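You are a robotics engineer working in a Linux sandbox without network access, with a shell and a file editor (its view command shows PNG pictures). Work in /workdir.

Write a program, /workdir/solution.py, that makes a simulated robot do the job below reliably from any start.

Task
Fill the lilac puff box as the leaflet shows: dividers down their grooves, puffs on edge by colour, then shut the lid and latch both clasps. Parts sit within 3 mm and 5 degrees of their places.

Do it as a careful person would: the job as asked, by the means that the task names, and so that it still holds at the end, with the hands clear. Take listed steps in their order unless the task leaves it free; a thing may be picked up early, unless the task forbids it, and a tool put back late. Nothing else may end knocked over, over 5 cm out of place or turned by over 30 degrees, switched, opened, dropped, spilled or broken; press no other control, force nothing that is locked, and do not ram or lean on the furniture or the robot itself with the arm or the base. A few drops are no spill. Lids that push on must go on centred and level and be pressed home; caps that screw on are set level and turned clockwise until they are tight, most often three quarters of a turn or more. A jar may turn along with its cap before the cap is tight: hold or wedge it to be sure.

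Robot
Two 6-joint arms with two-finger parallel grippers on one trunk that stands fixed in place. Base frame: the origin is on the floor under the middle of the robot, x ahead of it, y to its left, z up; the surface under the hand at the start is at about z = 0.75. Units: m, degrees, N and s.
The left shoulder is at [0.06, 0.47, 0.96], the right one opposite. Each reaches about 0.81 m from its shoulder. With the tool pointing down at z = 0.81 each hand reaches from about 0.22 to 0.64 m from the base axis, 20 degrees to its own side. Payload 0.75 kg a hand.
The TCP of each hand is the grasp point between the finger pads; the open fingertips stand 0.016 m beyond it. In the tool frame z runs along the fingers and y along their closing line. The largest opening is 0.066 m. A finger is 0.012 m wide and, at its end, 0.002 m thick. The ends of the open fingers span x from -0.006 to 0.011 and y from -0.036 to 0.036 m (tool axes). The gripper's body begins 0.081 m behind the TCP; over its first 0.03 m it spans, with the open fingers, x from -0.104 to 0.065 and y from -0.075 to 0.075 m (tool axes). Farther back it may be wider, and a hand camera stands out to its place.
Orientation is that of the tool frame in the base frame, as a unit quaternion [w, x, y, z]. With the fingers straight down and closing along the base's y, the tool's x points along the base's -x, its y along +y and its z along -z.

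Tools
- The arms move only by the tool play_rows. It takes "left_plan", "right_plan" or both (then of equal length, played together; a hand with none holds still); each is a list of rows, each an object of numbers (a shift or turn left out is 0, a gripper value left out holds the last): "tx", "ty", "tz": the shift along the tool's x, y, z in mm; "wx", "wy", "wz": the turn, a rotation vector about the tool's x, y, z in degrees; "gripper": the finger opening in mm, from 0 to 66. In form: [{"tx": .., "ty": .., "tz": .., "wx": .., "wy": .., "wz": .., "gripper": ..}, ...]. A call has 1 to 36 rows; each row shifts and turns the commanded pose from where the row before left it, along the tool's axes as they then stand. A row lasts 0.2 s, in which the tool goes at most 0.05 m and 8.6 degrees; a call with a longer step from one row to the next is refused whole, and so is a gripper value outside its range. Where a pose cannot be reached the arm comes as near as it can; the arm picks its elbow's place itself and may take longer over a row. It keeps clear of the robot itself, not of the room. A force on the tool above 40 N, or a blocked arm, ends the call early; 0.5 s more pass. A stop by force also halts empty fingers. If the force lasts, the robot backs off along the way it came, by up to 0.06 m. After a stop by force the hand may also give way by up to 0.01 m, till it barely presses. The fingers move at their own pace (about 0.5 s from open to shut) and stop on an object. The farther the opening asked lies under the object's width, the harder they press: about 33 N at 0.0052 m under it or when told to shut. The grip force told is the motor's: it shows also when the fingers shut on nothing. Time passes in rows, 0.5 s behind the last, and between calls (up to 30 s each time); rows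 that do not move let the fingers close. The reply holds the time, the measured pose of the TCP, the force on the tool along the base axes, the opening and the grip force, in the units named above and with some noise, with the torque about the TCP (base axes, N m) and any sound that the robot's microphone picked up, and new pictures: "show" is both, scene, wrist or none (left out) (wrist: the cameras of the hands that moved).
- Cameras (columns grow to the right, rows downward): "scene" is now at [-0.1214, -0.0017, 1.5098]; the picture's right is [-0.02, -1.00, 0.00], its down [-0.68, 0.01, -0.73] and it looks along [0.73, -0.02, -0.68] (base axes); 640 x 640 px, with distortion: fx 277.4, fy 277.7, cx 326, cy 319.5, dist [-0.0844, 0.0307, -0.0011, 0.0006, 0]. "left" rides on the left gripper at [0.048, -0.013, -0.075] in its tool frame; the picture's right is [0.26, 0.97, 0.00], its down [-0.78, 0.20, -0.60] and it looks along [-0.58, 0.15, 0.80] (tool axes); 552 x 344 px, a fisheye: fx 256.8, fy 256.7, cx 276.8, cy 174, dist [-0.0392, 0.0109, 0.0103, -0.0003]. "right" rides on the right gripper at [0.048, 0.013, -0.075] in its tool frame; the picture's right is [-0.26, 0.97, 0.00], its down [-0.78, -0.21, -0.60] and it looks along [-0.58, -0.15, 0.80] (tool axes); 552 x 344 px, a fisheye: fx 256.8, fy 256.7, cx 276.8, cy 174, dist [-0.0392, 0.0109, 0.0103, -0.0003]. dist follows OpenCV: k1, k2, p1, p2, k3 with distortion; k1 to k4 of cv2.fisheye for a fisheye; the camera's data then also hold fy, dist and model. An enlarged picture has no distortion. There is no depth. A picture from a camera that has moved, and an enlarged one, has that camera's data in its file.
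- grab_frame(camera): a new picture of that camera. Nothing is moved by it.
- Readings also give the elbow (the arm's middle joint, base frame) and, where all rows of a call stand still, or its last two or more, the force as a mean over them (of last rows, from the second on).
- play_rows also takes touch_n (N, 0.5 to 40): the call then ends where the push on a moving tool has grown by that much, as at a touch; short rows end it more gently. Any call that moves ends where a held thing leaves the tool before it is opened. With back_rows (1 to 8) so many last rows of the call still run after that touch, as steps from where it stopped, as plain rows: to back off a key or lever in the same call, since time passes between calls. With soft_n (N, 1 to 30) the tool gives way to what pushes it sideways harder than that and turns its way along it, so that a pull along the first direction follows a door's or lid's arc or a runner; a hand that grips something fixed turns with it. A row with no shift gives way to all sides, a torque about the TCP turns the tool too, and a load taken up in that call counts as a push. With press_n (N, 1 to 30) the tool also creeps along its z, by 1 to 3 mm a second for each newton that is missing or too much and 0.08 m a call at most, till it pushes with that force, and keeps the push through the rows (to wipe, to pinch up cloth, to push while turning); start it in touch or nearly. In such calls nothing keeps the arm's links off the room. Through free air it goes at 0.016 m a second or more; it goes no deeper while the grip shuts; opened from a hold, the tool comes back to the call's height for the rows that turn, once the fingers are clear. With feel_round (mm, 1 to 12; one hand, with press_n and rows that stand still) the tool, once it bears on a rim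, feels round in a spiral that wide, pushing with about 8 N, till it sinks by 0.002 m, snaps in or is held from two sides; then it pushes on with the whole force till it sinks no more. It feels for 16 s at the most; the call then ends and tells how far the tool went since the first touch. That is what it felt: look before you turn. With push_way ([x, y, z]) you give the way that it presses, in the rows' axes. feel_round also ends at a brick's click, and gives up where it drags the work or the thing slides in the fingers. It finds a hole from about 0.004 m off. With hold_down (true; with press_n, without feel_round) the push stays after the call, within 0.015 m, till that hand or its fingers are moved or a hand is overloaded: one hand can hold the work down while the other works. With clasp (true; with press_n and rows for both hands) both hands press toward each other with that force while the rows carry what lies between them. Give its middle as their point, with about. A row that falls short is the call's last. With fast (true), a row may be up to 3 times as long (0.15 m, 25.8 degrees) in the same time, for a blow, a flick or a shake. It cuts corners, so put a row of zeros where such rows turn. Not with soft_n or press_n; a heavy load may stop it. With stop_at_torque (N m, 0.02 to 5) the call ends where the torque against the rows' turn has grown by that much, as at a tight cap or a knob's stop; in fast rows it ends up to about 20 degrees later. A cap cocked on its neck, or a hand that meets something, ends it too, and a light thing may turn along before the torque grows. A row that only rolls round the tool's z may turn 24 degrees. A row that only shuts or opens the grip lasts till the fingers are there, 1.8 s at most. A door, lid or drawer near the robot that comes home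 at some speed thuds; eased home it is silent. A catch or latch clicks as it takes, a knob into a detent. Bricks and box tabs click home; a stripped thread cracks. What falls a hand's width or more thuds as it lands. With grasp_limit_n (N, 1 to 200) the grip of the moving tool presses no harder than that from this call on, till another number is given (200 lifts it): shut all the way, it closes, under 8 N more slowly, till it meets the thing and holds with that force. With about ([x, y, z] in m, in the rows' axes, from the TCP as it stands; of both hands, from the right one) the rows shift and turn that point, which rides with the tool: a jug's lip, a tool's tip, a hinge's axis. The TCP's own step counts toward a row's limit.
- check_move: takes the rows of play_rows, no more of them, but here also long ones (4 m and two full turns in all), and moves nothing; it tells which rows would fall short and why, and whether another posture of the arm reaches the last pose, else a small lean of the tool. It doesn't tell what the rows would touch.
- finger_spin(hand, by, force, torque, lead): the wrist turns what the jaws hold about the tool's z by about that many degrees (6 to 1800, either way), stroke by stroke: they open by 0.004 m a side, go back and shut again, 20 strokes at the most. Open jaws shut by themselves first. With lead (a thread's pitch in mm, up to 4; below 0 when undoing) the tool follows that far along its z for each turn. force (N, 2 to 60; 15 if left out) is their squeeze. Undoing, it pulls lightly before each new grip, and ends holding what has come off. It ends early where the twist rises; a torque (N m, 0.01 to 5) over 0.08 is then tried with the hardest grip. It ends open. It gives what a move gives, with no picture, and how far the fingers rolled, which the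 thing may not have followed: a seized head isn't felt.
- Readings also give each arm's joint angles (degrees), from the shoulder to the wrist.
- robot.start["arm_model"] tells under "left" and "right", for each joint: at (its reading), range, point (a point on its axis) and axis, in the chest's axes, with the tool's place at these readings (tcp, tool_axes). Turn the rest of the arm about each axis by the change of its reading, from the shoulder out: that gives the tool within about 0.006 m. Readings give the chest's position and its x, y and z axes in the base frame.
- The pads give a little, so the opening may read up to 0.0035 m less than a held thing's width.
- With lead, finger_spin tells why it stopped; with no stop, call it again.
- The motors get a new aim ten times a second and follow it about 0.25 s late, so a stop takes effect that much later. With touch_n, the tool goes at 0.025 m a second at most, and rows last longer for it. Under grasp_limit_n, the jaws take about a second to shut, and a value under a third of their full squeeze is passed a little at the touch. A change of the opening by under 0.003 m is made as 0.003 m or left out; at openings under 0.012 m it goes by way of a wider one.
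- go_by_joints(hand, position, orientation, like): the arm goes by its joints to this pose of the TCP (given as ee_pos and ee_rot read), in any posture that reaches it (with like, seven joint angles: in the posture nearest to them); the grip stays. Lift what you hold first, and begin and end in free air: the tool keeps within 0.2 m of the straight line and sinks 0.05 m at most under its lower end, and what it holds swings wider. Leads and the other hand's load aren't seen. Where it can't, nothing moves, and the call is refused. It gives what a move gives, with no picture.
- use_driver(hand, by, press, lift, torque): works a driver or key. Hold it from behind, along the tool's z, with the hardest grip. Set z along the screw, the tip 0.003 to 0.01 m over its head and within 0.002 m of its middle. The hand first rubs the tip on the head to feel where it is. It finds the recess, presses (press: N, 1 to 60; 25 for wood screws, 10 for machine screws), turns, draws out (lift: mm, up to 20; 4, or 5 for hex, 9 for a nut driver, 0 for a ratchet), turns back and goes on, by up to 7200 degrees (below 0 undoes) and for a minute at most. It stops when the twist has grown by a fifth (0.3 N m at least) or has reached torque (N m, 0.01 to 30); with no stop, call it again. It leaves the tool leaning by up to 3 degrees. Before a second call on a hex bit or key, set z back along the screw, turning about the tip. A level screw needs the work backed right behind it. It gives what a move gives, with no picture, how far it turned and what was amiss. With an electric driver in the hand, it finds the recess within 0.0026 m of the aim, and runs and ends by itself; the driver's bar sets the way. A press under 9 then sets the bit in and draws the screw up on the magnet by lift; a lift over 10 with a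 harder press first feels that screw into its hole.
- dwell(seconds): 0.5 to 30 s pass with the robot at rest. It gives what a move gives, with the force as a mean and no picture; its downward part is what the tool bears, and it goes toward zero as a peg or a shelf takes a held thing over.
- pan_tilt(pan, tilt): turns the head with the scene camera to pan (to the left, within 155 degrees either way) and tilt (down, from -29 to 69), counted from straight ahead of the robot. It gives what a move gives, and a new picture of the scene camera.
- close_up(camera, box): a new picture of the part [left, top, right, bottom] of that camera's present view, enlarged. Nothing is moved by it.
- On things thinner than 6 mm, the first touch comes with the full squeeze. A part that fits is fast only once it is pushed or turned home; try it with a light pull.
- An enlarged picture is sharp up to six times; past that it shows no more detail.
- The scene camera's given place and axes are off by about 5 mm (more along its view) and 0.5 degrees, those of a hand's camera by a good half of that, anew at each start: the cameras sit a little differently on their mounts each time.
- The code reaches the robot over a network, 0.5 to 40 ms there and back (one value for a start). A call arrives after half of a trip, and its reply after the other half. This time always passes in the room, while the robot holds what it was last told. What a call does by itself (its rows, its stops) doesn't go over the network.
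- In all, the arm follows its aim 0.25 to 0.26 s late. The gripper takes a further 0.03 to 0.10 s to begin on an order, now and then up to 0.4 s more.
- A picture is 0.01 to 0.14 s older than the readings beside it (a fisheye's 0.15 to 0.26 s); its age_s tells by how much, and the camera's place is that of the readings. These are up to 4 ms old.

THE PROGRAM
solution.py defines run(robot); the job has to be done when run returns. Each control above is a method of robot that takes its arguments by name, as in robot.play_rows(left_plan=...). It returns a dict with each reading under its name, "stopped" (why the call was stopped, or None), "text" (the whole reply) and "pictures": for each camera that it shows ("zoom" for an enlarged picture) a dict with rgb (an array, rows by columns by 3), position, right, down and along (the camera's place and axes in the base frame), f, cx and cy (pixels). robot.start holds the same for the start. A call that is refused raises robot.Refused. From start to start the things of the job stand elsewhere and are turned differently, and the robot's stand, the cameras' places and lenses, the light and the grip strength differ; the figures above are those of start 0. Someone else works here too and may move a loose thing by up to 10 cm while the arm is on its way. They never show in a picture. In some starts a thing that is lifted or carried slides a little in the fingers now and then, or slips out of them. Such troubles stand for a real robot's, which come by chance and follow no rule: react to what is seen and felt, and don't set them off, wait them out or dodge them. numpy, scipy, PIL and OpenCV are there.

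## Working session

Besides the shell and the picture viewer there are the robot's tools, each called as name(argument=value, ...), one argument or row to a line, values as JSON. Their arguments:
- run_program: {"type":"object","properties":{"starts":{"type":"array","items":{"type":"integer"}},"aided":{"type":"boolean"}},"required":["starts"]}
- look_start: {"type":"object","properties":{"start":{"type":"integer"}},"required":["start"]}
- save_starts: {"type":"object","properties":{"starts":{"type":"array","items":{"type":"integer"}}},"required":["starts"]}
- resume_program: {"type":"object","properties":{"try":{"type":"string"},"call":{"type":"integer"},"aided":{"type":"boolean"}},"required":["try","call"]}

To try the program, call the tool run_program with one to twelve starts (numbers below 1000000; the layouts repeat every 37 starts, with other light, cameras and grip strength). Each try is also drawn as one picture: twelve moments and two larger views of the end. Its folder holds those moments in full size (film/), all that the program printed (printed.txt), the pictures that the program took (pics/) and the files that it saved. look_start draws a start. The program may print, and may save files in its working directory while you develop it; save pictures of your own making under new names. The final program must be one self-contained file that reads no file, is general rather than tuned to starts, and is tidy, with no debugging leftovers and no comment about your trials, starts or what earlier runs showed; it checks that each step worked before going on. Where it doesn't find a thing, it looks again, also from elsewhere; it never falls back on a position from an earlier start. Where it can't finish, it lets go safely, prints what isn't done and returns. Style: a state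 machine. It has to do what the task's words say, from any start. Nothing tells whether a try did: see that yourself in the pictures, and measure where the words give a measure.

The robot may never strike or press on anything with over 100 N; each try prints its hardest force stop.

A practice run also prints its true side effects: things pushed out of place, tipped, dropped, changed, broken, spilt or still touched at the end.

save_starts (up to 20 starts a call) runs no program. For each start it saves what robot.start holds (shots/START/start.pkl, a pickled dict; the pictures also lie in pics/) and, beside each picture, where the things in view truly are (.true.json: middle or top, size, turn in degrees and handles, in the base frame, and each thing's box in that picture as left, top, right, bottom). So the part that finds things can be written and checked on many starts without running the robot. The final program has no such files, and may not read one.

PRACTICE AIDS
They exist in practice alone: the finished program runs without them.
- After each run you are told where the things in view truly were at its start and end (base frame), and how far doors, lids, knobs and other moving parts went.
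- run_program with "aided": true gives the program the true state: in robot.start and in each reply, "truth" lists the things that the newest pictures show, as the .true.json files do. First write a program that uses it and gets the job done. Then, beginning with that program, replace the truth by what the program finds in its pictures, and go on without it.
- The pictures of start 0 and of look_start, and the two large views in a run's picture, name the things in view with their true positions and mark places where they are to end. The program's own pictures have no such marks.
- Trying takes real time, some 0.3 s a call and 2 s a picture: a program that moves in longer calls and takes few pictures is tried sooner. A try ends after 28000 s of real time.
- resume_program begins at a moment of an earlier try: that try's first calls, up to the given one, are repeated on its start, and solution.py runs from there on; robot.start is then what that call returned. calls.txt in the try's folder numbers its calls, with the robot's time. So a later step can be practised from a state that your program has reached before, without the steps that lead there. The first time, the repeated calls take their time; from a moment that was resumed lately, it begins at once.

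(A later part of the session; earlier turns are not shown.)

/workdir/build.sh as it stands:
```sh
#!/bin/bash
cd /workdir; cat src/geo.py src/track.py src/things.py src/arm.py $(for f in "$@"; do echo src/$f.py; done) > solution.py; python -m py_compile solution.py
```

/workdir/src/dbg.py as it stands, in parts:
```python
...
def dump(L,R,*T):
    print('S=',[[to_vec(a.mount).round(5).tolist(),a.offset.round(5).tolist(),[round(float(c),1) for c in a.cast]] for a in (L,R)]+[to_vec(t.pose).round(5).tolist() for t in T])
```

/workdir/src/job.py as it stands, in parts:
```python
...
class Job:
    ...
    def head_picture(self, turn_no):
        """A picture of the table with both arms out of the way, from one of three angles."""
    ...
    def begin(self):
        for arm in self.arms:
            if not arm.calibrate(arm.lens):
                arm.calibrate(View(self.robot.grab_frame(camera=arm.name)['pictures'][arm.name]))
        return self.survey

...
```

View /workdir/v/a.png

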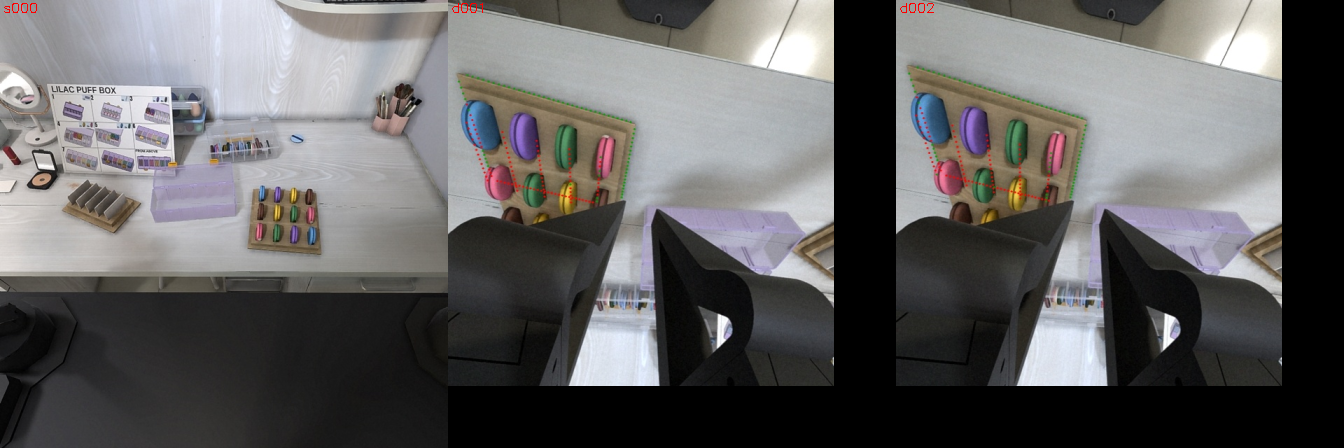

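```bash
cd /workdir && cat > src/p10.py <<'E'

def probe(job):
    job.begin();out=[]
    for n in range(3):
        v=job.head_picture(n);out.append(dict(rgb=cv2.imencode('.png',v.rgb)[1],T=v.T,f=v.f,c=v.c))
    pickle.dump((out,job.robot.grab_frame(camera='scene')['truth']),open('survey.pkl','wb'))
def _score(r): pass
E
./build.sh job log p10
```

```text
(no output)
```

run_program(
  starts=[111,112,113,114,115,116,117,118,119,120,121,122],
  aided=true,
)

```text
start 111: the program ran to its end; ended at 11 s after 9 calls; force stops 0; side effects: none; picture: runs/041_start111/film.png
truly, at the start (base frame, m): lilac puff box middle [0.388, 0.049, 0.779], turned -95.0 degrees; divider middle [0.305, 0.407, 0.785], turned -95.0 degrees; divider middle [0.302, 0.369, 0.785], turned -95.0 degrees; divider middle [0.298, 0.331, 0.785], turned -95.0 degrees; divider middle [0.295, 0.293, 0.785], turned -95.0 degrees; divider middle [0.292, 0.255, 0.785], turned -95.0 degrees; brown cushion puff middle [0.381, -0.189, 0.785], turned 18.0 degrees; brown cushion puff middle [0.504, -0.313, 0.785], turned 18.0 degrees; purple cushion puff middle [0.336, -0.312, 0.785], turned 18.0 degrees; purple cushion puff middle [0.473, -0.214, 0.785], turned 18.0 degrees; pink cushion puff middle [0.428, -0.337, 0.785], turned 18.0 degrees; pink cushion puff middle [0.304, -0.213, 0.785], turned 18.0 degrees; yellow cushion puff middle [0.396, -0.238, 0.785], turned 18.0 degrees; yellow cushion puff middle [0.488, -0.264, 0.785], turned 18.0 degrees; green cushion puff middle [0.32, -0.263, 0.785], turned 18.0 degrees; green cushion puff middle [0.412, -0.288, 0.785], turned 18.0 degrees
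truly, at the end (base frame, m): lilac puff box middle [0.388, 0.049, 0.779], turned -95.0 degrees; divider middle [0.305, 0.407, 0.785], turned -95.0 degrees; divider middle [0.302, 0.369, 0.785], turned -95.0 degrees; divider middle [0.298, 0.331, 0.785], turned -95.0 degrees; divider middle [0.295, 0.293, 0.785], turned -95.0 degrees; divider middle [0.292, 0.255, 0.785], turned -95.0 degrees; brown cushion puff middle [0.381, -0.189, 0.785], turned 18.0 degrees; brown cushion puff middle [0.504, -0.313, 0.785], turned 18.0 degrees; purple cushion puff middle [0.336, -0.312, 0.785], turned 18.0 degrees; purple cushion puff middle [0.473, -0.214, 0.785], turned 18.0 degrees; pink cushion puff middle [0.428, -0.337, 0.785], turned 18.0 degrees; pink cushion puff middle [0.304, -0.213, 0.785], turned 18.0 degrees; yellow cushion puff middle [0.396, -0.238, 0.785], turned 18.0 degrees; yellow cushion puff middle [0.488, -0.264, 0.785], turned 18.0 degrees; green cushion puff middle [0.32, -0.263, 0.785], turned 18.0 degrees; green cushion puff middle [0.412, -0.288, 0.785], turned 18.0 degrees

start 112: the program ran to its end; ended at 12 s after 9 calls; force stops 0; side effects: none; picture: runs/041_start112/film.png
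truly, at the start (base frame, m): lilac puff box middle [0.455, 0.049, 0.779], turned -87.0 degrees; divider middle [0.386, 0.462, 0.785], turned -63.0 degrees; divider middle [0.403, 0.428, 0.785], turned -63.0 degrees; divider middle [0.42, 0.394, 0.785], turned -63.0 degrees; divider middle [0.437, 0.361, 0.785], turned -63.0 degrees; divider middle [0.455, 0.327, 0.785], turned -63.0 degrees; brown cushion puff middle [0.408, -0.179, 0.785], turned 5.0 degrees; brown cushion puff middle [0.501, -0.327, 0.785], turned 5.0 degrees; purple cushion puff middle [0.337, -0.289, 0.785], turned 5.0 degrees; purple cushion puff middle [0.492, -0.224, 0.785], turned 5.0 degrees; pink cushion puff middle [0.421, -0.334, 0.785], turned 5.0 degrees; pink cushion puff middle [0.328, -0.186, 0.785], turned 5.0 degrees; yellow cushion puff middle [0.412, -0.231, 0.785], turned 5.0 degrees; yellow cushion puff middle [0.496, -0.276, 0.785], turned 5.0 degrees; green cushion puff middle [0.333, -0.237, 0.785], turned 5.0 degrees; green cushion puff middle [0.417, -0.282, 0.785], turned 5.0 degrees
truly, at the end (base frame, m): lilac puff box middle [0.455, 0.049, 0.779], turned -87.0 degrees; divider middle [0.386, 0.462, 0.785], turned -63.0 degrees; divider middle [0.403, 0.428, 0.785], turned -63.0 degrees; divider middle [0.42, 0.394, 0.785], turned -63.0 degrees; divider middle [0.437, 0.361, 0.785], turned -63.0 degrees; divider middle [0.455, 0.327, 0.785], turned -63.0 degrees; brown cushion puff middle [0.408, -0.179, 0.785], turned 5.0 degrees; brown cushion puff middle [0.501, -0.327, 0.785], turned 5.0 degrees; purple cushion puff middle [0.337, -0.289, 0.785], turned 5.0 degrees; purple cushion puff middle [0.492, -0.224, 0.785], turned 5.0 degrees; pink cushion puff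 middle [0.421, -0.334, 0.785], turned 5.0 degrees; pink cushion puff middle [0.328, -0.186, 0.785], turned 5.0 degrees; yellow cushion puff middle [0.412, -0.231, 0.785], turned 5.0 degrees; yellow cushion puff middle [0.496, -0.276, 0.785], turned 5.0 degrees; green cushion puff middle [0.333, -0.237, 0.785], turned 5.0 degrees; green cushion puff middle [0.417, -0.282, 0.785], turned 5.0 degrees

start 113: the program ran to its end; ended at 12 s after 9 calls; force stops 0; side effects: none; picture: runs/041_start113/film.png
truly, at the start (base frame, m): lilac puff box middle [0.406, 0.064, 0.779], turned -95.0 degrees; divider middle [0.465, 0.418, 0.785], turned -80.0 degrees; divider middle [0.472, 0.381, 0.785], turned -80.0 degrees; divider middle [0.478, 0.343, 0.785], turned -80.0 degrees; divider middle [0.485, 0.306, 0.785], turned -80.0 degrees; divider middle [0.491, 0.268, 0.785], turned -80.0 degrees; brown cushion puff middle [0.353, -0.143, 0.785], turned -8.0 degrees; brown cushion puff middle [0.41, -0.309, 0.785], turned -8.0 degrees; purple cushion puff middle [0.259, -0.235, 0.785], turned -8.0 degrees; purple cushion puff middle [0.425, -0.206, 0.785], turned -8.0 degrees; pink cushion puff middle [0.331, -0.298, 0.785], turned -8.0 degrees; pink cushion puff middle [0.274, -0.132, 0.785], turned -8.0 degrees; yellow cushion puff middle [0.346, -0.195, 0.785], turned -8.0 degrees; yellow cushion puff middle [0.418, -0.257, 0.785], turned -8.0 degrees; green cushion puff middle [0.267, -0.183, 0.785], turned -8.0 degrees; green cushion puff middle [0.339, -0.246, 0.785], turned -8.0 degrees
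truly, at the end (base frame, m): lilac puff box middle [0.406, 0.064, 0.779], turned -95.0 degrees; divider middle [0.465, 0.418, 0.785], turned -80.0 degrees; divider middle [0.472, 0.381, 0.785], turned -80.0 degrees; divider middle [0.478, 0.343, 0.785], turned -80.0 degrees; divider middle [0.485, 0.306, 0.785], turned -80.0 degrees; divider middle [0.491, 0.268, 0.785], turned -80.0 degrees; brown cushion puff middle [0.353, -0.143, 0.785], turned -8.0 degrees; brown cushion puff middle [0.41, -0.309, 0.785], turned -8.0 degrees; purple cushion puff middle [0.259, -0.235, 0.785], turned -8.0 degrees; purple cushion puff middle [0.425, -0.206, 0.785], turned -8.0 degrees; pink cushion puff middle [0.331, -0.298, 0.785], turned -8.0 degrees; pink cushion puff middle [0.274, -0.132, 0.785], turned -8.0 degrees; yellow cushion puff middle [0.346, -0.195, 0.785], turned -8.0 degrees; yellow cushion puff middle [0.418, -0.257, 0.785], turned -8.0 degrees; green cushion puff middle [0.267, -0.183, 0.785], turned -8.0 degrees; green cushion puff middle [0.339, -0.246, 0.785], turned -8.0 degrees

start 114: the program ran to its end; ended at 12 s after 9 calls; force stops 0; side effects: none; picture: runs/041_start114/film.png
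truly, at the start (base frame, m): lilac puff box middle [0.416, 0.036, 0.779], turned -102.0 degrees; divider middle [0.476, 0.408, 0.785], turned -83.0 degrees; divider middle [0.48, 0.37, 0.785], turned -83.0 degrees; divider middle [0.485, 0.332, 0.785], turned -83.0 degrees; divider middle [0.49, 0.295, 0.785], turned -83.0 degrees; divider middle [0.495, 0.257, 0.785], turned -83.0 degrees; brown cushion puff middle [0.417, -0.184, 0.785], turned -15.0 degrees; brown cushion puff middle [0.455, -0.356, 0.785], turned -15.0 degrees; purple cushion puff middle [0.314, -0.265, 0.785], turned -15.0 degrees; purple cushion puff middle [0.481, -0.255, 0.785], turned -15.0 degrees; pink cushion puff middle [0.378, -0.335, 0.785], turned -15.0 degrees; pink cushion puff middle [0.34, -0.164, 0.785], turned -15.0 degrees; yellow cushion puff middle [0.404, -0.235, 0.785], turned -15.0 degrees; yellow cushion puff middle [0.468, -0.305, 0.785], turned -15.0 degrees; green cushion puff middle [0.327, -0.214, 0.785], turned -15.0 degrees; green cushion puff middle [0.391, -0.285, 0.785], turned -15.0 degrees
truly, at the end (base frame, m): lilac puff box middle [0.416, 0.036, 0.779], turned -102.0 degrees; divider middle [0.476, 0.408, 0.785], turned -83.0 degrees; divider middle [0.48, 0.37, 0.785], turned -83.0 degrees; divider middle [0.485, 0.332, 0.785], turned -83.0 degrees; divider middle [0.49, 0.295, 0.785], turned -83.0 degrees; divider middle [0.495, 0.257, 0.785], turned -83.0 degrees; brown cushion puff middle [0.417, -0.184, 0.785], turned -15.0 degrees; brown cushion puff middle [0.455, -0.356, 0.785], turned -15.0 degrees; purple cushion puff middle [0.314, -0.265, 0.785], turned -15.0 degrees; purple cushion puff middle [0.481, -0.255, 0.785], turned -15.0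 degrees; pink cushion puff middle [0.378, -0.335, 0.785], turned -15.0 degrees; pink cushion puff middle [0.34, -0.164, 0.785], turned -15.0 degrees; yellow cushion puff middle [0.404, -0.235, 0.785], turned -15.0 degrees; yellow cushion puff middle [0.468, -0.305, 0.785], turned -15.0 degrees; green cushion puff middle [0.327, -0.214, 0.785], turned -15.0 degrees; green cushion puff middle [0.391, -0.285, 0.785], turned -15.0 degrees

start 115: the program ran to its end; ended at 12 s after 9 calls; force stops 0; side effects: none; picture: runs/041_start115/film.png
truly, at the start (base frame, m): lilac puff box middle [0.348, 0.102, 0.779], turned -99.0 degrees; divider middle [0.296, 0.505, 0.785], turned -59.0 degrees; divider middle [0.315, 0.473, 0.785], turned -59.0 degrees; divider middle [0.335, 0.44, 0.785], turned -59.0 degrees; divider middle [0.355, 0.408, 0.785], turned -59.0 degrees; divider middle [0.374, 0.375, 0.785], turned -59.0 degrees; brown cushion puff middle [0.346, -0.131, 0.785], turned 21.0 degrees; brown cushion puff middle [0.477, -0.247, 0.785], turned 21.0 degrees; purple cushion puff middle [0.309, -0.257, 0.785], turned 21.0 degrees; purple cushion puff middle [0.439, -0.151, 0.785], turned 21.0 degrees; pink cushion puff middle [0.403, -0.277, 0.785], turned 21.0 degrees; pink cushion puff middle [0.271, -0.16, 0.785], turned 21.0 degrees; yellow cushion puff middle [0.365, -0.18, 0.785], turned 21.0 degrees; yellow cushion puff middle [0.458, -0.199, 0.785], turned 21.0 degrees; green cushion puff middle [0.29, -0.209, 0.785], turned 21.0 degrees; green cushion puff middle [0.384, -0.228, 0.785], turned 21.0 degrees
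truly, at the end (base frame, m): lilac puff box middle [0.348, 0.102, 0.779], turned -99.0 degrees; divider middle [0.296, 0.505, 0.785], turned -59.0 degrees; divider middle [0.315, 0.473, 0.785], turned -59.0 degrees; divider middle [0.335, 0.44, 0.785], turned -59.0 degrees; divider middle [0.355, 0.408, 0.785], turned -59.0 degrees; divider middle [0.374, 0.375, 0.785], turned -59.0 degrees; brown cushion puff middle [0.346, -0.131, 0.785], turned 21.0 degrees; brown cushion puff middle [0.477, -0.247, 0.785], turned 21.0 degrees; purple cushion puff middle [0.309, -0.257, 0.785], turned 21.0 degrees; purple cushion puff middle [0.439, -0.151, 0.785], turned 21.0 degrees; pink cushion puff middle [0.403, -0.277, 0.785], turned 21.0 degrees; pink cushion puff middle [0.271, -0.16, 0.785], turned 21.0 degrees; yellow cushion puff middle [0.365, -0.18, 0.785], turned 21.0 degrees; yellow cushion puff middle [0.458, -0.199, 0.785], turned 21.0 degrees; green cushion puff middle [0.29, -0.209, 0.785], turned 21.0 degrees; green cushion puff middle [0.384, -0.228, 0.785], turned 21.0 degrees

start 116: the program ran to its end; ended at 12 s after 9 calls; force stops 0; side effects: none; picture: runs/041_start116/film.png
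truly, at the start (base frame, m): lilac puff box middle [0.463, 0.121, 0.779], turned -76.0 degrees; divider middle [0.437, 0.494, 0.785], turned -71.0 degrees; divider middle [0.45, 0.459, 0.785], turned -71.0 degrees; divider middle [0.462, 0.423, 0.785], turned -71.0 degrees; divider middle [0.475, 0.387, 0.785], turned -71.0 degrees; divider middle [0.488, 0.351, 0.785], turned -71.0 degrees; brown cushion puff middle [0.385, -0.106, 0.785], turned 13.0 degrees; brown cushion puff middle [0.498, -0.239, 0.785], turned 13.0 degrees; purple cushion puff middle [0.331, -0.225, 0.785], turned 13.0 degrees; purple cushion puff middle [0.475, -0.138, 0.785], turned 13.0 degrees; pink cushion puff middle [0.42, -0.258, 0.785], turned 13.0 degrees; pink cushion puff middle [0.307, -0.124, 0.785], turned 13.0 degrees; yellow cushion puff middle [0.397, -0.156, 0.785], turned 13.0 degrees; yellow cushion puff middle [0.487, -0.189, 0.785], turned 13.0 degrees; green cushion puff middle [0.319, -0.175, 0.785], turned 13.0 degrees; green cushion puff middle [0.409, -0.207, 0.785], turned 13.0 degrees
truly, at the end (base frame, m): lilac puff box middle [0.463, 0.121, 0.779], turned -76.0 degrees; divider middle [0.437, 0.494, 0.785], turned -71.0 degrees; divider middle [0.45, 0.459, 0.785], turned -71.0 degrees; divider middle [0.462, 0.423, 0.785], turned -71.0 degrees; divider middle [0.475, 0.387, 0.785], turned -71.0 degrees; divider middle [0.488, 0.351, 0.785], turned -71.0 degrees; brown cushion puff middle [0.385, -0.106, 0.785], turned 13.0 degrees; brown cushion puff middle [0.498, -0.239, 0.785], turned 13.0 degrees; purple cushion puff middle [0.331, -0.225, 0.785], turned 13.0 degrees; purple cushion puff middle [0.475, -0.138, 0.785], turned 13.0 degrees; pink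 cushion puff middle [0.42, -0.258, 0.785], turned 13.0 degrees; pink cushion puff middle [0.307, -0.124, 0.785], turned 13.0 degrees; yellow cushion puff middle [0.397, -0.156, 0.785], turned 13.0 degrees; yellow cushion puff middle [0.487, -0.189, 0.785], turned 13.0 degrees; green cushion puff middle [0.319, -0.175, 0.785], turned 13.0 degrees; green cushion puff middle [0.409, -0.207, 0.785], turned 13.0 degrees

start 117: the program ran to its end; ended at 11 s after 9 calls; force stops 0; side effects: none; picture: runs/041_start117/film.png
truly, at the start (base frame, m): lilac puff box middle [0.36, -0.038, 0.779], turned -91.0 degrees; divider middle [0.401, 0.358, 0.785], turned -101.0 degrees; divider middle [0.393, 0.321, 0.785], turned -101.0 degrees; divider middle [0.386, 0.283, 0.785], turned -101.0 degrees; divider middle [0.379, 0.246, 0.785], turned -101.0 degrees; divider middle [0.372, 0.209, 0.785], turned -101.0 degrees; brown cushion puff middle [0.393, -0.252, 0.785], turned -1.0 degrees; brown cushion puff middle [0.47, -0.409, 0.785], turned -1.0 degrees; purple cushion puff middle [0.311, -0.354, 0.785], turned -1.0 degrees; purple cushion puff middle [0.472, -0.305, 0.785], turned -1.0 degrees; pink cushion puff middle [0.39, -0.408, 0.785], turned -1.0 degrees; pink cushion puff middle [0.313, -0.25, 0.785], turned -1.0 degrees; yellow cushion puff middle [0.392, -0.304, 0.785], turned -1.0 degrees; yellow cushion puff middle [0.471, -0.357, 0.785], turned -1.0 degrees; green cushion puff middle [0.312, -0.302, 0.785], turned -1.0 degrees; green cushion puff middle [0.391, -0.356, 0.785], turned -1.0 degrees
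truly, at the end (base frame, m): lilac puff box middle [0.36, -0.038, 0.779], turned -91.0 degrees; divider middle [0.401, 0.358, 0.785], turned -101.0 degrees; divider middle [0.393, 0.321, 0.785], turned -101.0 degrees; divider middle [0.386, 0.283, 0.785], turned -101.0 degrees; divider middle [0.379, 0.246, 0.785], turned -101.0 degrees; divider middle [0.372, 0.209, 0.785], turned -101.0 degrees; brown cushion puff middle [0.393, -0.252, 0.785], turned -1.0 degrees; brown cushion puff middle [0.47, -0.409, 0.785], turned -1.0 degrees; purple cushion puff middle [0.311, -0.354, 0.785], turned -1.0 degrees; purple cushion puff middle [0.472, -0.305, 0.785], turned -1.0 degrees; pink cushion puff middle [0.39, -0.408, 0.785], turned -1.0 degrees; pink cushion puff middle [0.313, -0.25, 0.785], turned -1.0 degrees; yellow cushion puff middle [0.392, -0.304, 0.785], turned -1.0 degrees; yellow cushion puff middle [0.471, -0.357, 0.785], turned -1.0 degrees; green cushion puff middle [0.312, -0.302, 0.785], turned -1.0 degrees; green cushion puff middle [0.391, -0.356, 0.785], turned -1.0 degrees

start 118: the program ran to its end; ended at 12 s after 9 calls; force stops 0; side effects: none; picture: runs/041_start118/film.png
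truly, at the start (base frame, m): lilac puff box middle [0.402, -0.051, 0.779], turned -104.0 degrees; divider middle [0.481, 0.359, 0.785], turned -96.0 degrees; divider middle [0.478, 0.321, 0.785], turned -96.0 degrees; divider middle [0.474, 0.283, 0.785], turned -96.0 degrees; divider middle [0.47, 0.245, 0.785], turned -96.0 degrees; divider middle [0.466, 0.208, 0.785], turned -96.0 degrees; brown cushion puff middle [0.415, -0.255, 0.785], turned -3.0 degrees; brown cushion puff middle [0.487, -0.415, 0.785], turned -3.0 degrees; purple cushion puff middle [0.33, -0.355, 0.785], turned -3.0 degrees; purple cushion puff middle [0.492, -0.311, 0.785], turned -3.0 degrees; pink cushion puff middle [0.407, -0.411, 0.785], turned -3.0 degrees; pink cushion puff middle [0.335, -0.251, 0.785], turned -3.0 degrees; yellow cushion puff middle [0.412, -0.307, 0.785], turned -3.0 degrees; yellow cushion puff middle [0.49, -0.363, 0.785], turned -3.0 degrees; green cushion puff middle [0.332, -0.303, 0.785], turned -3.0 degrees; green cushion puff middle [0.41, -0.359, 0.785], turned -3.0 degrees
truly, at the end (base frame, m): lilac puff box middle [0.402, -0.051, 0.779], turned -104.0 degrees; divider middle [0.481, 0.359, 0.785], turned -96.0 degrees; divider middle [0.478, 0.321, 0.785], turned -96.0 degrees; divider middle [0.474, 0.283, 0.785], turned -96.0 degrees; divider middle [0.47, 0.245, 0.785], turned -96.0 degrees; divider middle [0.466, 0.208, 0.785], turned -96.0 degrees; brown cushion puff middle [0.415, -0.255, 0.785], turned -3.0 degrees; brown cushion puff middle [0.487, -0.415, 0.785], turned -3.0 degrees; purple cushion puff middle [0.33, -0.355, 0.785], turned -3.0 degrees; purple cushion puff middle [0.492, -0.311, 0.785], turned -3.0 degrees;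 pink cushion puff middle [0.407, -0.411, 0.785], turned -3.0 degrees; pink cushion puff middle [0.335, -0.251, 0.785], turned -3.0 degrees; yellow cushion puff middle [0.412, -0.307, 0.785], turned -3.0 degrees; yellow cushion puff middle [0.49, -0.363, 0.785], turned -3.0 degrees; green cushion puff middle [0.332, -0.303, 0.785], turned -3.0 degrees; green cushion puff middle [0.41, -0.359, 0.785], turned -3.0 degrees

start 119: the program ran to its end; ended at 12 s after 9 calls; force stops 0; side effects: none; picture: runs/041_start119/film.png
truly, at the start (base frame, m): lilac puff box middle [0.377, 0.058, 0.779], turned -78.0 degrees; divider middle [0.372, 0.454, 0.785], turned -114.0 degrees; divider middle [0.357, 0.419, 0.785], turned -114.0 degrees; divider middle [0.341, 0.385, 0.785], turned -114.0 degrees; divider middle [0.326, 0.35, 0.785], turned -114.0 degrees; divider middle [0.311, 0.315, 0.785], turned -114.0 degrees; brown cushion puff middle [0.341, -0.198, 0.785], turned 3.0 degrees; brown cushion puff middle [0.429, -0.35, 0.785], turned 3.0 degrees; purple cushion puff middle [0.266, -0.305, 0.785], turned 3.0 degrees; purple cushion puff middle [0.424, -0.246, 0.785], turned 3.0 degrees; pink cushion puff middle [0.349, -0.353, 0.785], turned 3.0 degrees; pink cushion puff middle [0.261, -0.202, 0.785], turned 3.0 degrees; yellow cushion puff middle [0.344, -0.25, 0.785], turned 3.0 degrees; yellow cushion puff middle [0.426, -0.298, 0.785], turned 3.0 degrees; green cushion puff middle [0.264, -0.253, 0.785], turned 3.0 degrees; green cushion puff middle [0.346, -0.302, 0.785], turned 3.0 degrees
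truly, at the end (base frame, m): lilac puff box middle [0.377, 0.058, 0.779], turned -78.0 degrees; divider middle [0.372, 0.454, 0.785], turned -114.0 degrees; divider middle [0.357, 0.419, 0.785], turned -114.0 degrees; divider middle [0.341, 0.385, 0.785], turned -114.0 degrees; divider middle [0.326, 0.35, 0.785], turned -114.0 degrees; divider middle [0.311, 0.315, 0.785], turned -114.0 degrees; brown cushion puff middle [0.341, -0.198, 0.785], turned 3.0 degrees; brown cushion puff middle [0.429, -0.35, 0.785], turned 3.0 degrees; purple cushion puff middle [0.266, -0.305, 0.785], turned 3.0 degrees; purple cushion puff middle [0.424, -0.246, 0.785], turned 3.0 degrees; pink cushion puff middle [0.349, -0.353, 0.785], turned 3.0 degrees; pink cushion puff middle [0.261, -0.202, 0.785], turned 3.0 degrees; yellow cushion puff middle [0.344, -0.25, 0.785], turned 3.0 degrees; yellow cushion puff middle [0.426, -0.298, 0.785], turned 3.0 degrees; green cushion puff middle [0.264, -0.253, 0.785], turned 3.0 degrees; green cushion puff middle [0.346, -0.302, 0.785], turned 3.0 degrees

start 120: the program ran to its end; ended at 11 s after 9 calls; force stops 0; side effects: none; picture: runs/041_start120/film.png
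truly, at the start (base frame, m): lilac puff box middle [0.45, -0.009, 0.779], turned -71.0 degrees; divider middle [0.53, 0.383, 0.785], turned -118.0 degrees; divider middle [0.512, 0.349, 0.785], turned -118.0 degrees; divider middle [0.495, 0.316, 0.785], turned -118.0 degrees; divider middle [0.477, 0.282, 0.785], turned -118.0 degrees; divider middle [0.459, 0.248, 0.785], turned -118.0 degrees; brown cushion puff middle [0.436, -0.238, 0.785], turned 7.0 degrees; brown cushion puff middle [0.534, -0.384, 0.785], turned 7.0 degrees; purple cushion puff middle [0.369, -0.351, 0.785], turned 7.0 degrees; purple cushion puff middle [0.522, -0.28, 0.785], turned 7.0 degrees; pink cushion puff middle [0.455, -0.393, 0.785], turned 7.0 degrees; pink cushion puff middle [0.357, -0.248, 0.785], turned 7.0 degrees; yellow cushion puff middle [0.442, -0.29, 0.785], turned 7.0 degrees; yellow cushion puff middle [0.528, -0.332, 0.785], turned 7.0 degrees; green cushion puff middle [0.363, -0.3, 0.785], turned 7.0 degrees; green cushion puff middle [0.449, -0.342, 0.785], turned 7.0 degrees
truly, at the end (base frame, m): lilac puff box middle [0.45, -0.009, 0.779], turned -71.0 degrees; divider middle [0.53, 0.383, 0.785], turned -118.0 degrees; divider middle [0.512, 0.349, 0.785], turned -118.0 degrees; divider middle [0.495, 0.316, 0.785], turned -118.0 degrees; divider middle [0.477, 0.282, 0.785], turned -118.0 degrees; divider middle [0.459, 0.248, 0.785], turned -118.0 degrees; brown cushion puff middle [0.436, -0.238, 0.785], turned 7.0 degrees; brown cushion puff middle [0.534, -0.384, 0.785], turned 7.0 degrees; purple cushion puff middle [0.369, -0.351, 0.785], turned 7.0 degrees; purple cushion puff middle [0.522, -0.28, 0.785], turned 7.0 degrees; pink cushion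 puff middle [0.455, -0.393, 0.785], turned 7.0 degrees; pink cushion puff middle [0.357, -0.248, 0.785], turned 7.0 degrees; yellow cushion puff middle [0.442, -0.29, 0.785], turned 7.0 degrees; yellow cushion puff middle [0.528, -0.332, 0.785], turned 7.0 degrees; green cushion puff middle [0.363, -0.3, 0.785], turned 7.0 degrees; green cushion puff middle [0.449, -0.342, 0.785], turned 7.0 degrees

start 121: the program ran to its end; ended at 6 s after 8 calls; force stops 0; side effects: none; picture: runs/041_start121/film.png
truly, at the start (base frame, m): lilac puff box middle [0.471, -0.008, 0.779], turned -100.0 degrees; divider middle [0.43, 0.356, 0.785], turned -97.0 degrees; divider middle [0.426, 0.318, 0.785], turned -97.0 degrees; divider middle [0.421, 0.28, 0.785], turned -97.0 degrees; divider middle [0.417, 0.243, 0.785], turned -97.0 degrees; divider middle [0.412, 0.205, 0.785], turned -97.0 degrees; brown cushion puff middle [0.381, -0.271, 0.785], turned 10.0 degrees; brown cushion puff middle [0.487, -0.411, 0.785], turned 10.0 degrees; purple cushion puff middle [0.32, -0.388, 0.785], turned 10.0 degrees; purple cushion puff middle [0.469, -0.308, 0.785], turned 10.0 degrees; pink cushion puff middle [0.408, -0.425, 0.785], turned 10.0 degrees; pink cushion puff middle [0.302, -0.285, 0.785], turned 10.0 degrees; yellow cushion puff middle [0.39, -0.322, 0.785], turned 10.0 degrees; yellow cushion puff middle [0.478, -0.36, 0.785], turned 10.0 degrees; green cushion puff middle [0.311, -0.336, 0.785], turned 10.0 degrees; green cushion puff middle [0.399, -0.374, 0.785], turned 10.0 degrees
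truly, at the end (base frame, m): lilac puff box middle [0.471, -0.008, 0.779], turned -100.0 degrees; divider middle [0.43, 0.356, 0.785], turned -97.0 degrees; divider middle [0.426, 0.318, 0.785], turned -97.0 degrees; divider middle [0.421, 0.28, 0.785], turned -97.0 degrees; divider middle [0.417, 0.243, 0.785], turned -97.0 degrees; divider middle [0.412, 0.205, 0.785], turned -97.0 degrees; brown cushion puff middle [0.381, -0.271, 0.785], turned 10.0 degrees; brown cushion puff middle [0.487, -0.411, 0.785], turned 10.0 degrees; purple cushion puff middle [0.32, -0.388, 0.785], turned 10.0 degrees; purple cushion puff middle [0.469, -0.308, 0.785], turned 10.0 degrees; pink cushion puff middle [0.408, -0.425, 0.785], turned 10.0 degrees; pink cushion puff middle [0.302, -0.285, 0.785], turned 10.0 degrees; yellow cushion puff middle [0.39, -0.322, 0.785], turned 10.0 degrees; yellow cushion puff middle [0.478, -0.36, 0.785], turned 10.0 degrees; green cushion puff middle [0.311, -0.336, 0.785], turned 10.0 degrees; green cushion puff middle [0.399, -0.374, 0.785], turned 10.0 degrees

start 122: the program ran to its end; ended at 12 s after 9 calls; force stops 0; side effects: none; picture: runs/041_start122/film.png
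truly, at the start (base frame, m): lilac puff box middle [0.359, 0.068, 0.779], turned -71.0 degrees; divider middle [0.425, 0.429, 0.785], turned -95.0 degrees; divider middle [0.422, 0.391, 0.785], turned -95.0 degrees; divider middle [0.418, 0.354, 0.785], turned -95.0 degrees; divider middle [0.414, 0.316, 0.785], turned -95.0 degrees; divider middle [0.411, 0.278, 0.785], turned -95.0 degrees; brown cushion puff middle [0.325, -0.193, 0.785], turned 13.0 degrees; brown cushion puff middle [0.437, -0.327, 0.785], turned 13.0 degrees; purple cushion puff middle [0.27, -0.312, 0.785], turned 13.0 degrees; purple cushion puff middle [0.414, -0.226, 0.785], turned 13.0 degrees; pink cushion puff middle [0.359, -0.345, 0.785], turned 13.0 degrees; pink cushion puff middle [0.247, -0.21, 0.785], turned 13.0 degrees; yellow cushion puff middle [0.336, -0.243, 0.785], turned 13.0 degrees; yellow cushion puff middle [0.426, -0.277, 0.785], turned 13.0 degrees; green cushion puff middle [0.258, -0.261, 0.785], turned 13.0 degrees; green cushion puff middle [0.348, -0.294, 0.785], turned 13.0 degrees
truly, at the end (base frame, m): lilac puff box middle [0.359, 0.068, 0.779], turned -71.0 degrees; divider middle [0.425, 0.429, 0.785], turned -95.0 degrees; divider middle [0.422, 0.391, 0.785], turned -95.0 degrees; divider middle [0.418, 0.354, 0.785], turned -95.0 degrees; divider middle [0.414, 0.316, 0.785], turned -95.0 degrees; divider middle [0.411, 0.278, 0.785], turned -95.0 degrees; brown cushion puff middle [0.325, -0.193, 0.785], turned 13.0 degrees; brown cushion puff middle [0.437, -0.327, 0.785], turned 13.0 degrees; purple cushion puff middle [0.27, -0.312, 0.785], turned 13.0 degrees; purple cushion puff middle [0.414, -0.226, 0.785], turned 13.0 degrees; pink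 cushion puff middle [0.359, -0.345, 0.785], turned 13.0 degrees; pink cushion puff middle [0.247, -0.21, 0.785], turned 13.0 degrees; yellow cushion puff middle [0.336, -0.243, 0.785], turned 13.0 degrees; yellow cushion puff middle [0.426, -0.277, 0.785], turned 13.0 degrees; green cushion puff middle [0.258, -0.261, 0.785], turned 13.0 degrees; green cushion puff middle [0.348, -0.294, 0.785], turned 13.0 degrees
```

```bash
cd /workdir && wc -l src/*.py && cat build.sh && cat src/geo.py
```

```text
   329 src/arm.py
    63 src/dbg.py
    49 src/dev_arm.py
   273 src/geo.py
   897 src/job.py
    15 src/kin_test.py
   147 src/log.py
    15 src/p1.py
     7 src/p10.py
    13 src/p2.py
    16 src/p3.py
    23 src/p4.py
    31 src/p5.py
    19 src/p6.py
    55 src/p7.py
    32 src/p8.py
    52 src/p9.py
     2 src/r1.py
     2 src/s15.py
     2 src/s18.py
   457 src/things.py
   193 src/track.py
    42 src/x1.py
    26 src/x2.py
    58 src/x3.py
    66 src/x4.py
    77 src/x5.py
    22 src/x6.py
    41 src/x7.py
    52 src/x8.py
    15 src/y0.py
  3091 total
#!/bin/bash
cd /workdir; cat src/geo.py src/track.py src/things.py src/arm.py $(for f in "$@"; do echo src/$f.py; done) > solution.py; python -m py_compile solution.py
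from collections import Counter
from contextlib import suppress
from functools import cached_property
from itertools import product

import cv2
import numpy as np
from scipy.optimize import linear_sum_assignment
from scipy.spatial.transform import Rotation as Rot

# ---------------------------------------------------------------- rigid motions

def rot(axis, degrees):
    i, j = {'x': (1, 2), 'y': (2, 0), 'z': (0, 1)}[axis]
    R = np.eye(3)
    R[i, i] = R[j, j] = np.cos(np.radians(degrees))
    R[j, i] = np.sin(np.radians(degrees))
    R[i, j] = -R[j, i]
    return R


def pose(R=np.eye(3), p=(0, 0, 0)):
    T = np.eye(4)
    T[:3, :3] = R
    T[:3, 3] = p
    return T


def shift(x=0.0, y=0.0, z=0.0):
    return pose(p=(x, y, z))


def turn(axis, degrees):
    return pose(rot(axis, degrees))


def inv(T):
    return pose(T[:3, :3].T, -T[:3, :3].T @ T[:3, 3])


def apply(T, points):
    return np.asarray(points, float) @ T[:3, :3].T + T[:3, 3]


def from_vec(v):
    """Pose from three shifts (m) and a rotation vector (rad)."""
    return pose(Rot.from_rotvec(v[3:6]).as_matrix(), v[:3])


def to_vec(T):
    return np.r_[T[:3, 3], Rot.from_matrix(T[:3, :3]).as_rotvec()]


def yaw_of(T):
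    return float(np.degrees(np.arctan2(-T[0, 1], T[1, 1])))


def flat_pose(x, y, z, yaw):
    return pose(rot('z', yaw), (x, y, z))


def unit(v):
    v = np.asarray(v, float)
    return v / np.linalg.norm(v, axis=-1, keepdims=True)


def apart(A, B):
    """The level distance between two frames."""
    return float(np.linalg.norm((A - B)[:2, 3]))


def gap_to_block(points, half):
    """Signed distances of points from a block round the origin."""
    d = np.abs(points) - half
    return np.linalg.norm(np.maximum(d, 0), axis=-1) + np.minimum(d.max(-1), 0)


DOWN = pose(np.diag([-1.0, 1.0, -1.0]))

# ---------------------------------------------------------------- arm kinematics

SIDE = {'left': 1.0, 'right': -1.0}
UPPER_ARM = (0.05955, 0.3)
FOREARM = 0.3
HAND = 0.1998
JOINT_LOW = np.radians([-175, -104, 2, -175, -105, -175])
JOINT_HIGH = np.radians([175, 70, 178, 175, 126, 175])
EASY_LOW = np.radians([-171, -100, 6, -110, 18, -171])
EASY_HIGH = np.radians([171, 66, 174, 110, 122, 171])
TIP = shift(0.0038, 0, 0.0164)
HAND_OUTLINE = np.array([(x, s * y, z) for x, y in ((0.025, 0.06), (-0.03, 0.06), (0.07, 0.02), (-0.104, 0.02))
                         for s in (-1, 1) for z in (-0.081, -0.111)])
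FINGERS = np.array([(x, s * y, TIP[2, 3] - h) for h in 0.06 * np.linspace(0, 1, 8) ** 1.5
                    for x in np.linspace(-0.0012 - 0.354 * h, 0.0088 + 0.189 * h, 3)
                    for y in (0.097 * h + 1e-5, 0.459 * h + 0.0016) for s in (-1, 1)])


def hand_points(poses, openings):
    """Points on the fingers and on the body of a hand, for many poses and openings at once."""
    fingers = FINGERS + np.sign(FINGERS) * (0, 0.5, 0) * np.reshape(openings, (-1, 1, 1))
    points = np.concatenate([fingers, np.tile(HAND_OUTLINE, (len(fingers), 1, 1))], 1)
    return points @ poses[:, :3, :3].transpose(0, 2, 1) + poses[:, None, :3, 3]


def shoulder(name):
    return np.array([0.06, 0.47 * SIDE[name], 0.96])


def forward(name, q):
    c, s = np.cos(q), np.sin(q)
    rz = lambda i: np.array([[c[i], -s[i], 0], [s[i], c[i], 0], [0, 0, 1]])
    ry = lambda i: np.array([[c[i], 0, s[i]], [0, 1, 0], [-s[i], 0, c[i]]])
    upper = rz(0) @ ry(1)
    fore = upper @ ry(2)
    tool = fore @ rz(3) @ ry(4) @ rz(5)
    p = shoulder(name) + upper @ [UPPER_ARM[0], 0, UPPER_ARM[1]] + FOREARM * fore[:, 2] + HAND * tool[:, 2]
    return pose(tool, p)


def wrist_reach(name, T):
    return float(np.linalg.norm(T[:3, 3] - HAND * T[:3, 2] - shoulder(name)))


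def inverse(name, T):
    """Joint angles (elbow up, wrist bent down) for a tool pose, whatever their limits."""
    w = T[:3, 3] - HAND * T[:3, 2] - shoulder(name)
    upper, bend = np.hypot(*UPPER_ARM), np.arctan2(*UPPER_ARM)
    c = np.clip((w @ w - upper ** 2 - FOREARM ** 2) / (2 * upper * FOREARM), -1, 1)
    elbow = np.arccos(c)
    q = np.zeros(6)
    q[0] = np.arctan2(w[1], w[0])
    q[1] = np.arctan2(np.hypot(w[0], w[1]), w[2]) - np.arctan2(FOREARM * np.sin(elbow), upper + FOREARM * c) - bend
    q[2] = elbow + bend
    M = (rot('z', np.degrees(q[0])) @ rot('y', np.degrees(q[1] + q[2]))).T @ T[:3, :3]
    q[3] = np.arctan2(M[1, 2], M[0, 2])
    q[4] = np.arccos(np.clip(M[2, 2], -1, 1))
    q[5] = np.arctan2(M[2, 1], -M[2, 0])
    return q


def strain_of(name, T):
    """How far a tool pose lies beyond an arm's easy reach, or too near the robot's own body."""
    q, hand = inverse(name, T), apply(T, HAND_OUTLINE)
    trunk = np.minimum(0.16 - hand[:, 0], 0.93 - hand[:, 2])
    turret = np.minimum(0.1 - np.linalg.norm(hand[:, :2] - shoulder(name)[:2], axis=1), 1.0 - hand[:, 2])
    joints = np.maximum(EASY_LOW - q, q - EASY_HIGH)
    return max(0.0, wrist_reach(name, T) - 0.588, trunk.max(), turret.max(), 0.1 * joints.max())


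def hand_at(T, tilt=0.0):
    """The tool pose with the fingertips at a frame's origin, closing along its y, the wrist leaning toward its -x."""
    return T @ turn('y', -tilt) @ DOWN @ inv(TIP)

# ---------------------------------------------------------------- pictures

class View:
    """A picture with its camera model; T is the camera's pose as the robot reads it, box the box's pose in it."""

    def __init__(self, picture, cast=None):
        self.cast, self.likenesses, self.box = cast, {}, None
        self.rgb = picture['rgb']
        self.h, self.w = self.rgb.shape[:2]
        axes = np.column_stack([picture[k] for k in ('right', 'down', 'along')])
        u, _, vt = np.linalg.svd(axes)
        self.T = pose(u @ vt, picture['position'])
        self.f = np.array([picture['f'], picture.get('fy', picture['f'])], float)
        self.c = np.array([picture['cx'], picture['cy']], float)
        self.model = picture.get('model')
        self.dist = np.array(picture.get('dist', ()), float)

    def distort(self, xy):
        r2 = np.sum(xy * xy, -1, keepdims=True)
        k = self.dist
        if self.model == 'fisheye':
            r = np.sqrt(r2) + 1e-12
            t = np.arctan(r)
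            return xy / r * t * (1 + t * t * (k[0] + t * t * (k[1] + t * t * (k[2] + t * t * k[3]))))
        if self.model and len(k):
            x, y = xy[..., :1], xy[..., 1:]
            skew = np.concatenate([2 * k[2] * x * y + k[3] * (r2 + 2 * x * x),
                                   k[2] * (r2 + 2 * y * y) + 2 * k[3] * x * y], -1)
            return xy * (1 + r2 * (k[0] + r2 * (k[1] + r2 * k[4]))) + skew
        return xy

    def pixels(self, points):
        """Pixels of points that are given in the camera's own frame."""
        points = np.asarray(points, float)
        return self.distort(points[..., :2] / np.maximum(points[..., 2:], 1e-3)) * self.f + self.c

    def project(self, points):
        return self.pixels(apply(inv(self.T), points))

    def rays(self, uv):
        """Directions of pixels in the camera's own frame."""
        want = (np.asarray(uv, float) - self.c) / self.f
        xy = want.copy()
        if self.model:
            for _ in range(30):
                gain = 1 + np.sum(xy * xy, -1, keepdims=True) if self.model == 'fisheye' else 1
                xy = xy + (want - self.distort(xy)) * np.sqrt(gain)
        return np.concatenate([xy, np.ones_like(xy[..., :1])], -1)

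    def on_plane(self, uv, z):
        d = self.rays(uv) @ self.T[:3, :3].T
        return self.T[:3, 3] + d * (z - self.T[2, 3]) / d[..., 2:]

    @cached_property
    def smooth(self):
        return cv2.GaussianBlur(self.rgb.astype(np.float32), (0, 0), 0.7)

    @cached_property
    def white(self):
        """The colour of the pale table top."""
        rgb = self.smooth[::4, ::4].reshape(-1, 3) + 1
        top = rgb.max(1)
        pale = rgb[rgb.min(1) > 0.8 * top]
        pale = pale if len(pale) > 100 else rgb
        pale = pale[pale.max(1) >= np.percentile(pale.max(1), 60)]
        if self.cast is not None:
            return self.cast * np.median(pale[:, 1]) / self.cast[1]
        blue = pale[:, 2] / pale[:, 1]
        return np.median(pale[blue <= np.percentile(blue, 60)], 0)

    @cached_property
    def grey(self):
        """Brightness, with the table at 1."""
        return (self.smooth / self.white).max(2)

    @cached_property
    def hidden(self):
        """Where the black robot covers the picture."""
        rgb = self.smooth / self.white
        dark = (self.grey < 0.42) & (self.grey - rgb.min(2) < 0.2 * self.grey + 0.03)
        dark = cv2.morphologyEx(dark.astype(np.uint8), cv2.MORPH_OPEN, np.ones((5, 5), np.uint8))
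        return cv2.dilate(dark, np.ones((5, 5), np.uint8)) > 0

    @cached_property
    def logs(self):
        return np.log(self.smooth / self.white + 0.025).astype(np.float32)

    @cached_property
    def darkness(self):
        return -self.logs.max(2)

    @cached_property
    def hue(self):
        """Logarithms of red and of blue over green, zero on the table."""
        return self.logs[..., [0, 2]] - self.logs[..., 1:2]

    @cached_property
    def tint(self):
        return np.where(self.hidden[..., None], np.float32('nan'), self.hue)

    @cached_property
    def shade(self):
        shade = np.log(self.grey + 0.025).astype(np.float32)
        shade[self.hidden] = np.nan
        return shade

    @cached_property
    def lilac(self):
        return np.ascontiguousarray(self.tint[..., 1])

    @cached_property
    def plastic(self):
        """The lilac tint, unknown on things of a strong colour."""
        strong = (np.linalg.norm(self.hue - np.float32([0.04, 0.1]), axis=2) > 0.27).astype(np.uint8)
        strong = cv2.dilate(cv2.morphologyEx(strong, cv2.MORPH_OPEN, np.ones((3, 3), np.uint8)), np.ones((5, 5), np.uint8))
        return np.where(strong > 0, np.float32('nan'), self.lilac)

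    @cached_property
    def wood(self):
        return self.tint[..., 0] - self.tint[..., 1]
```

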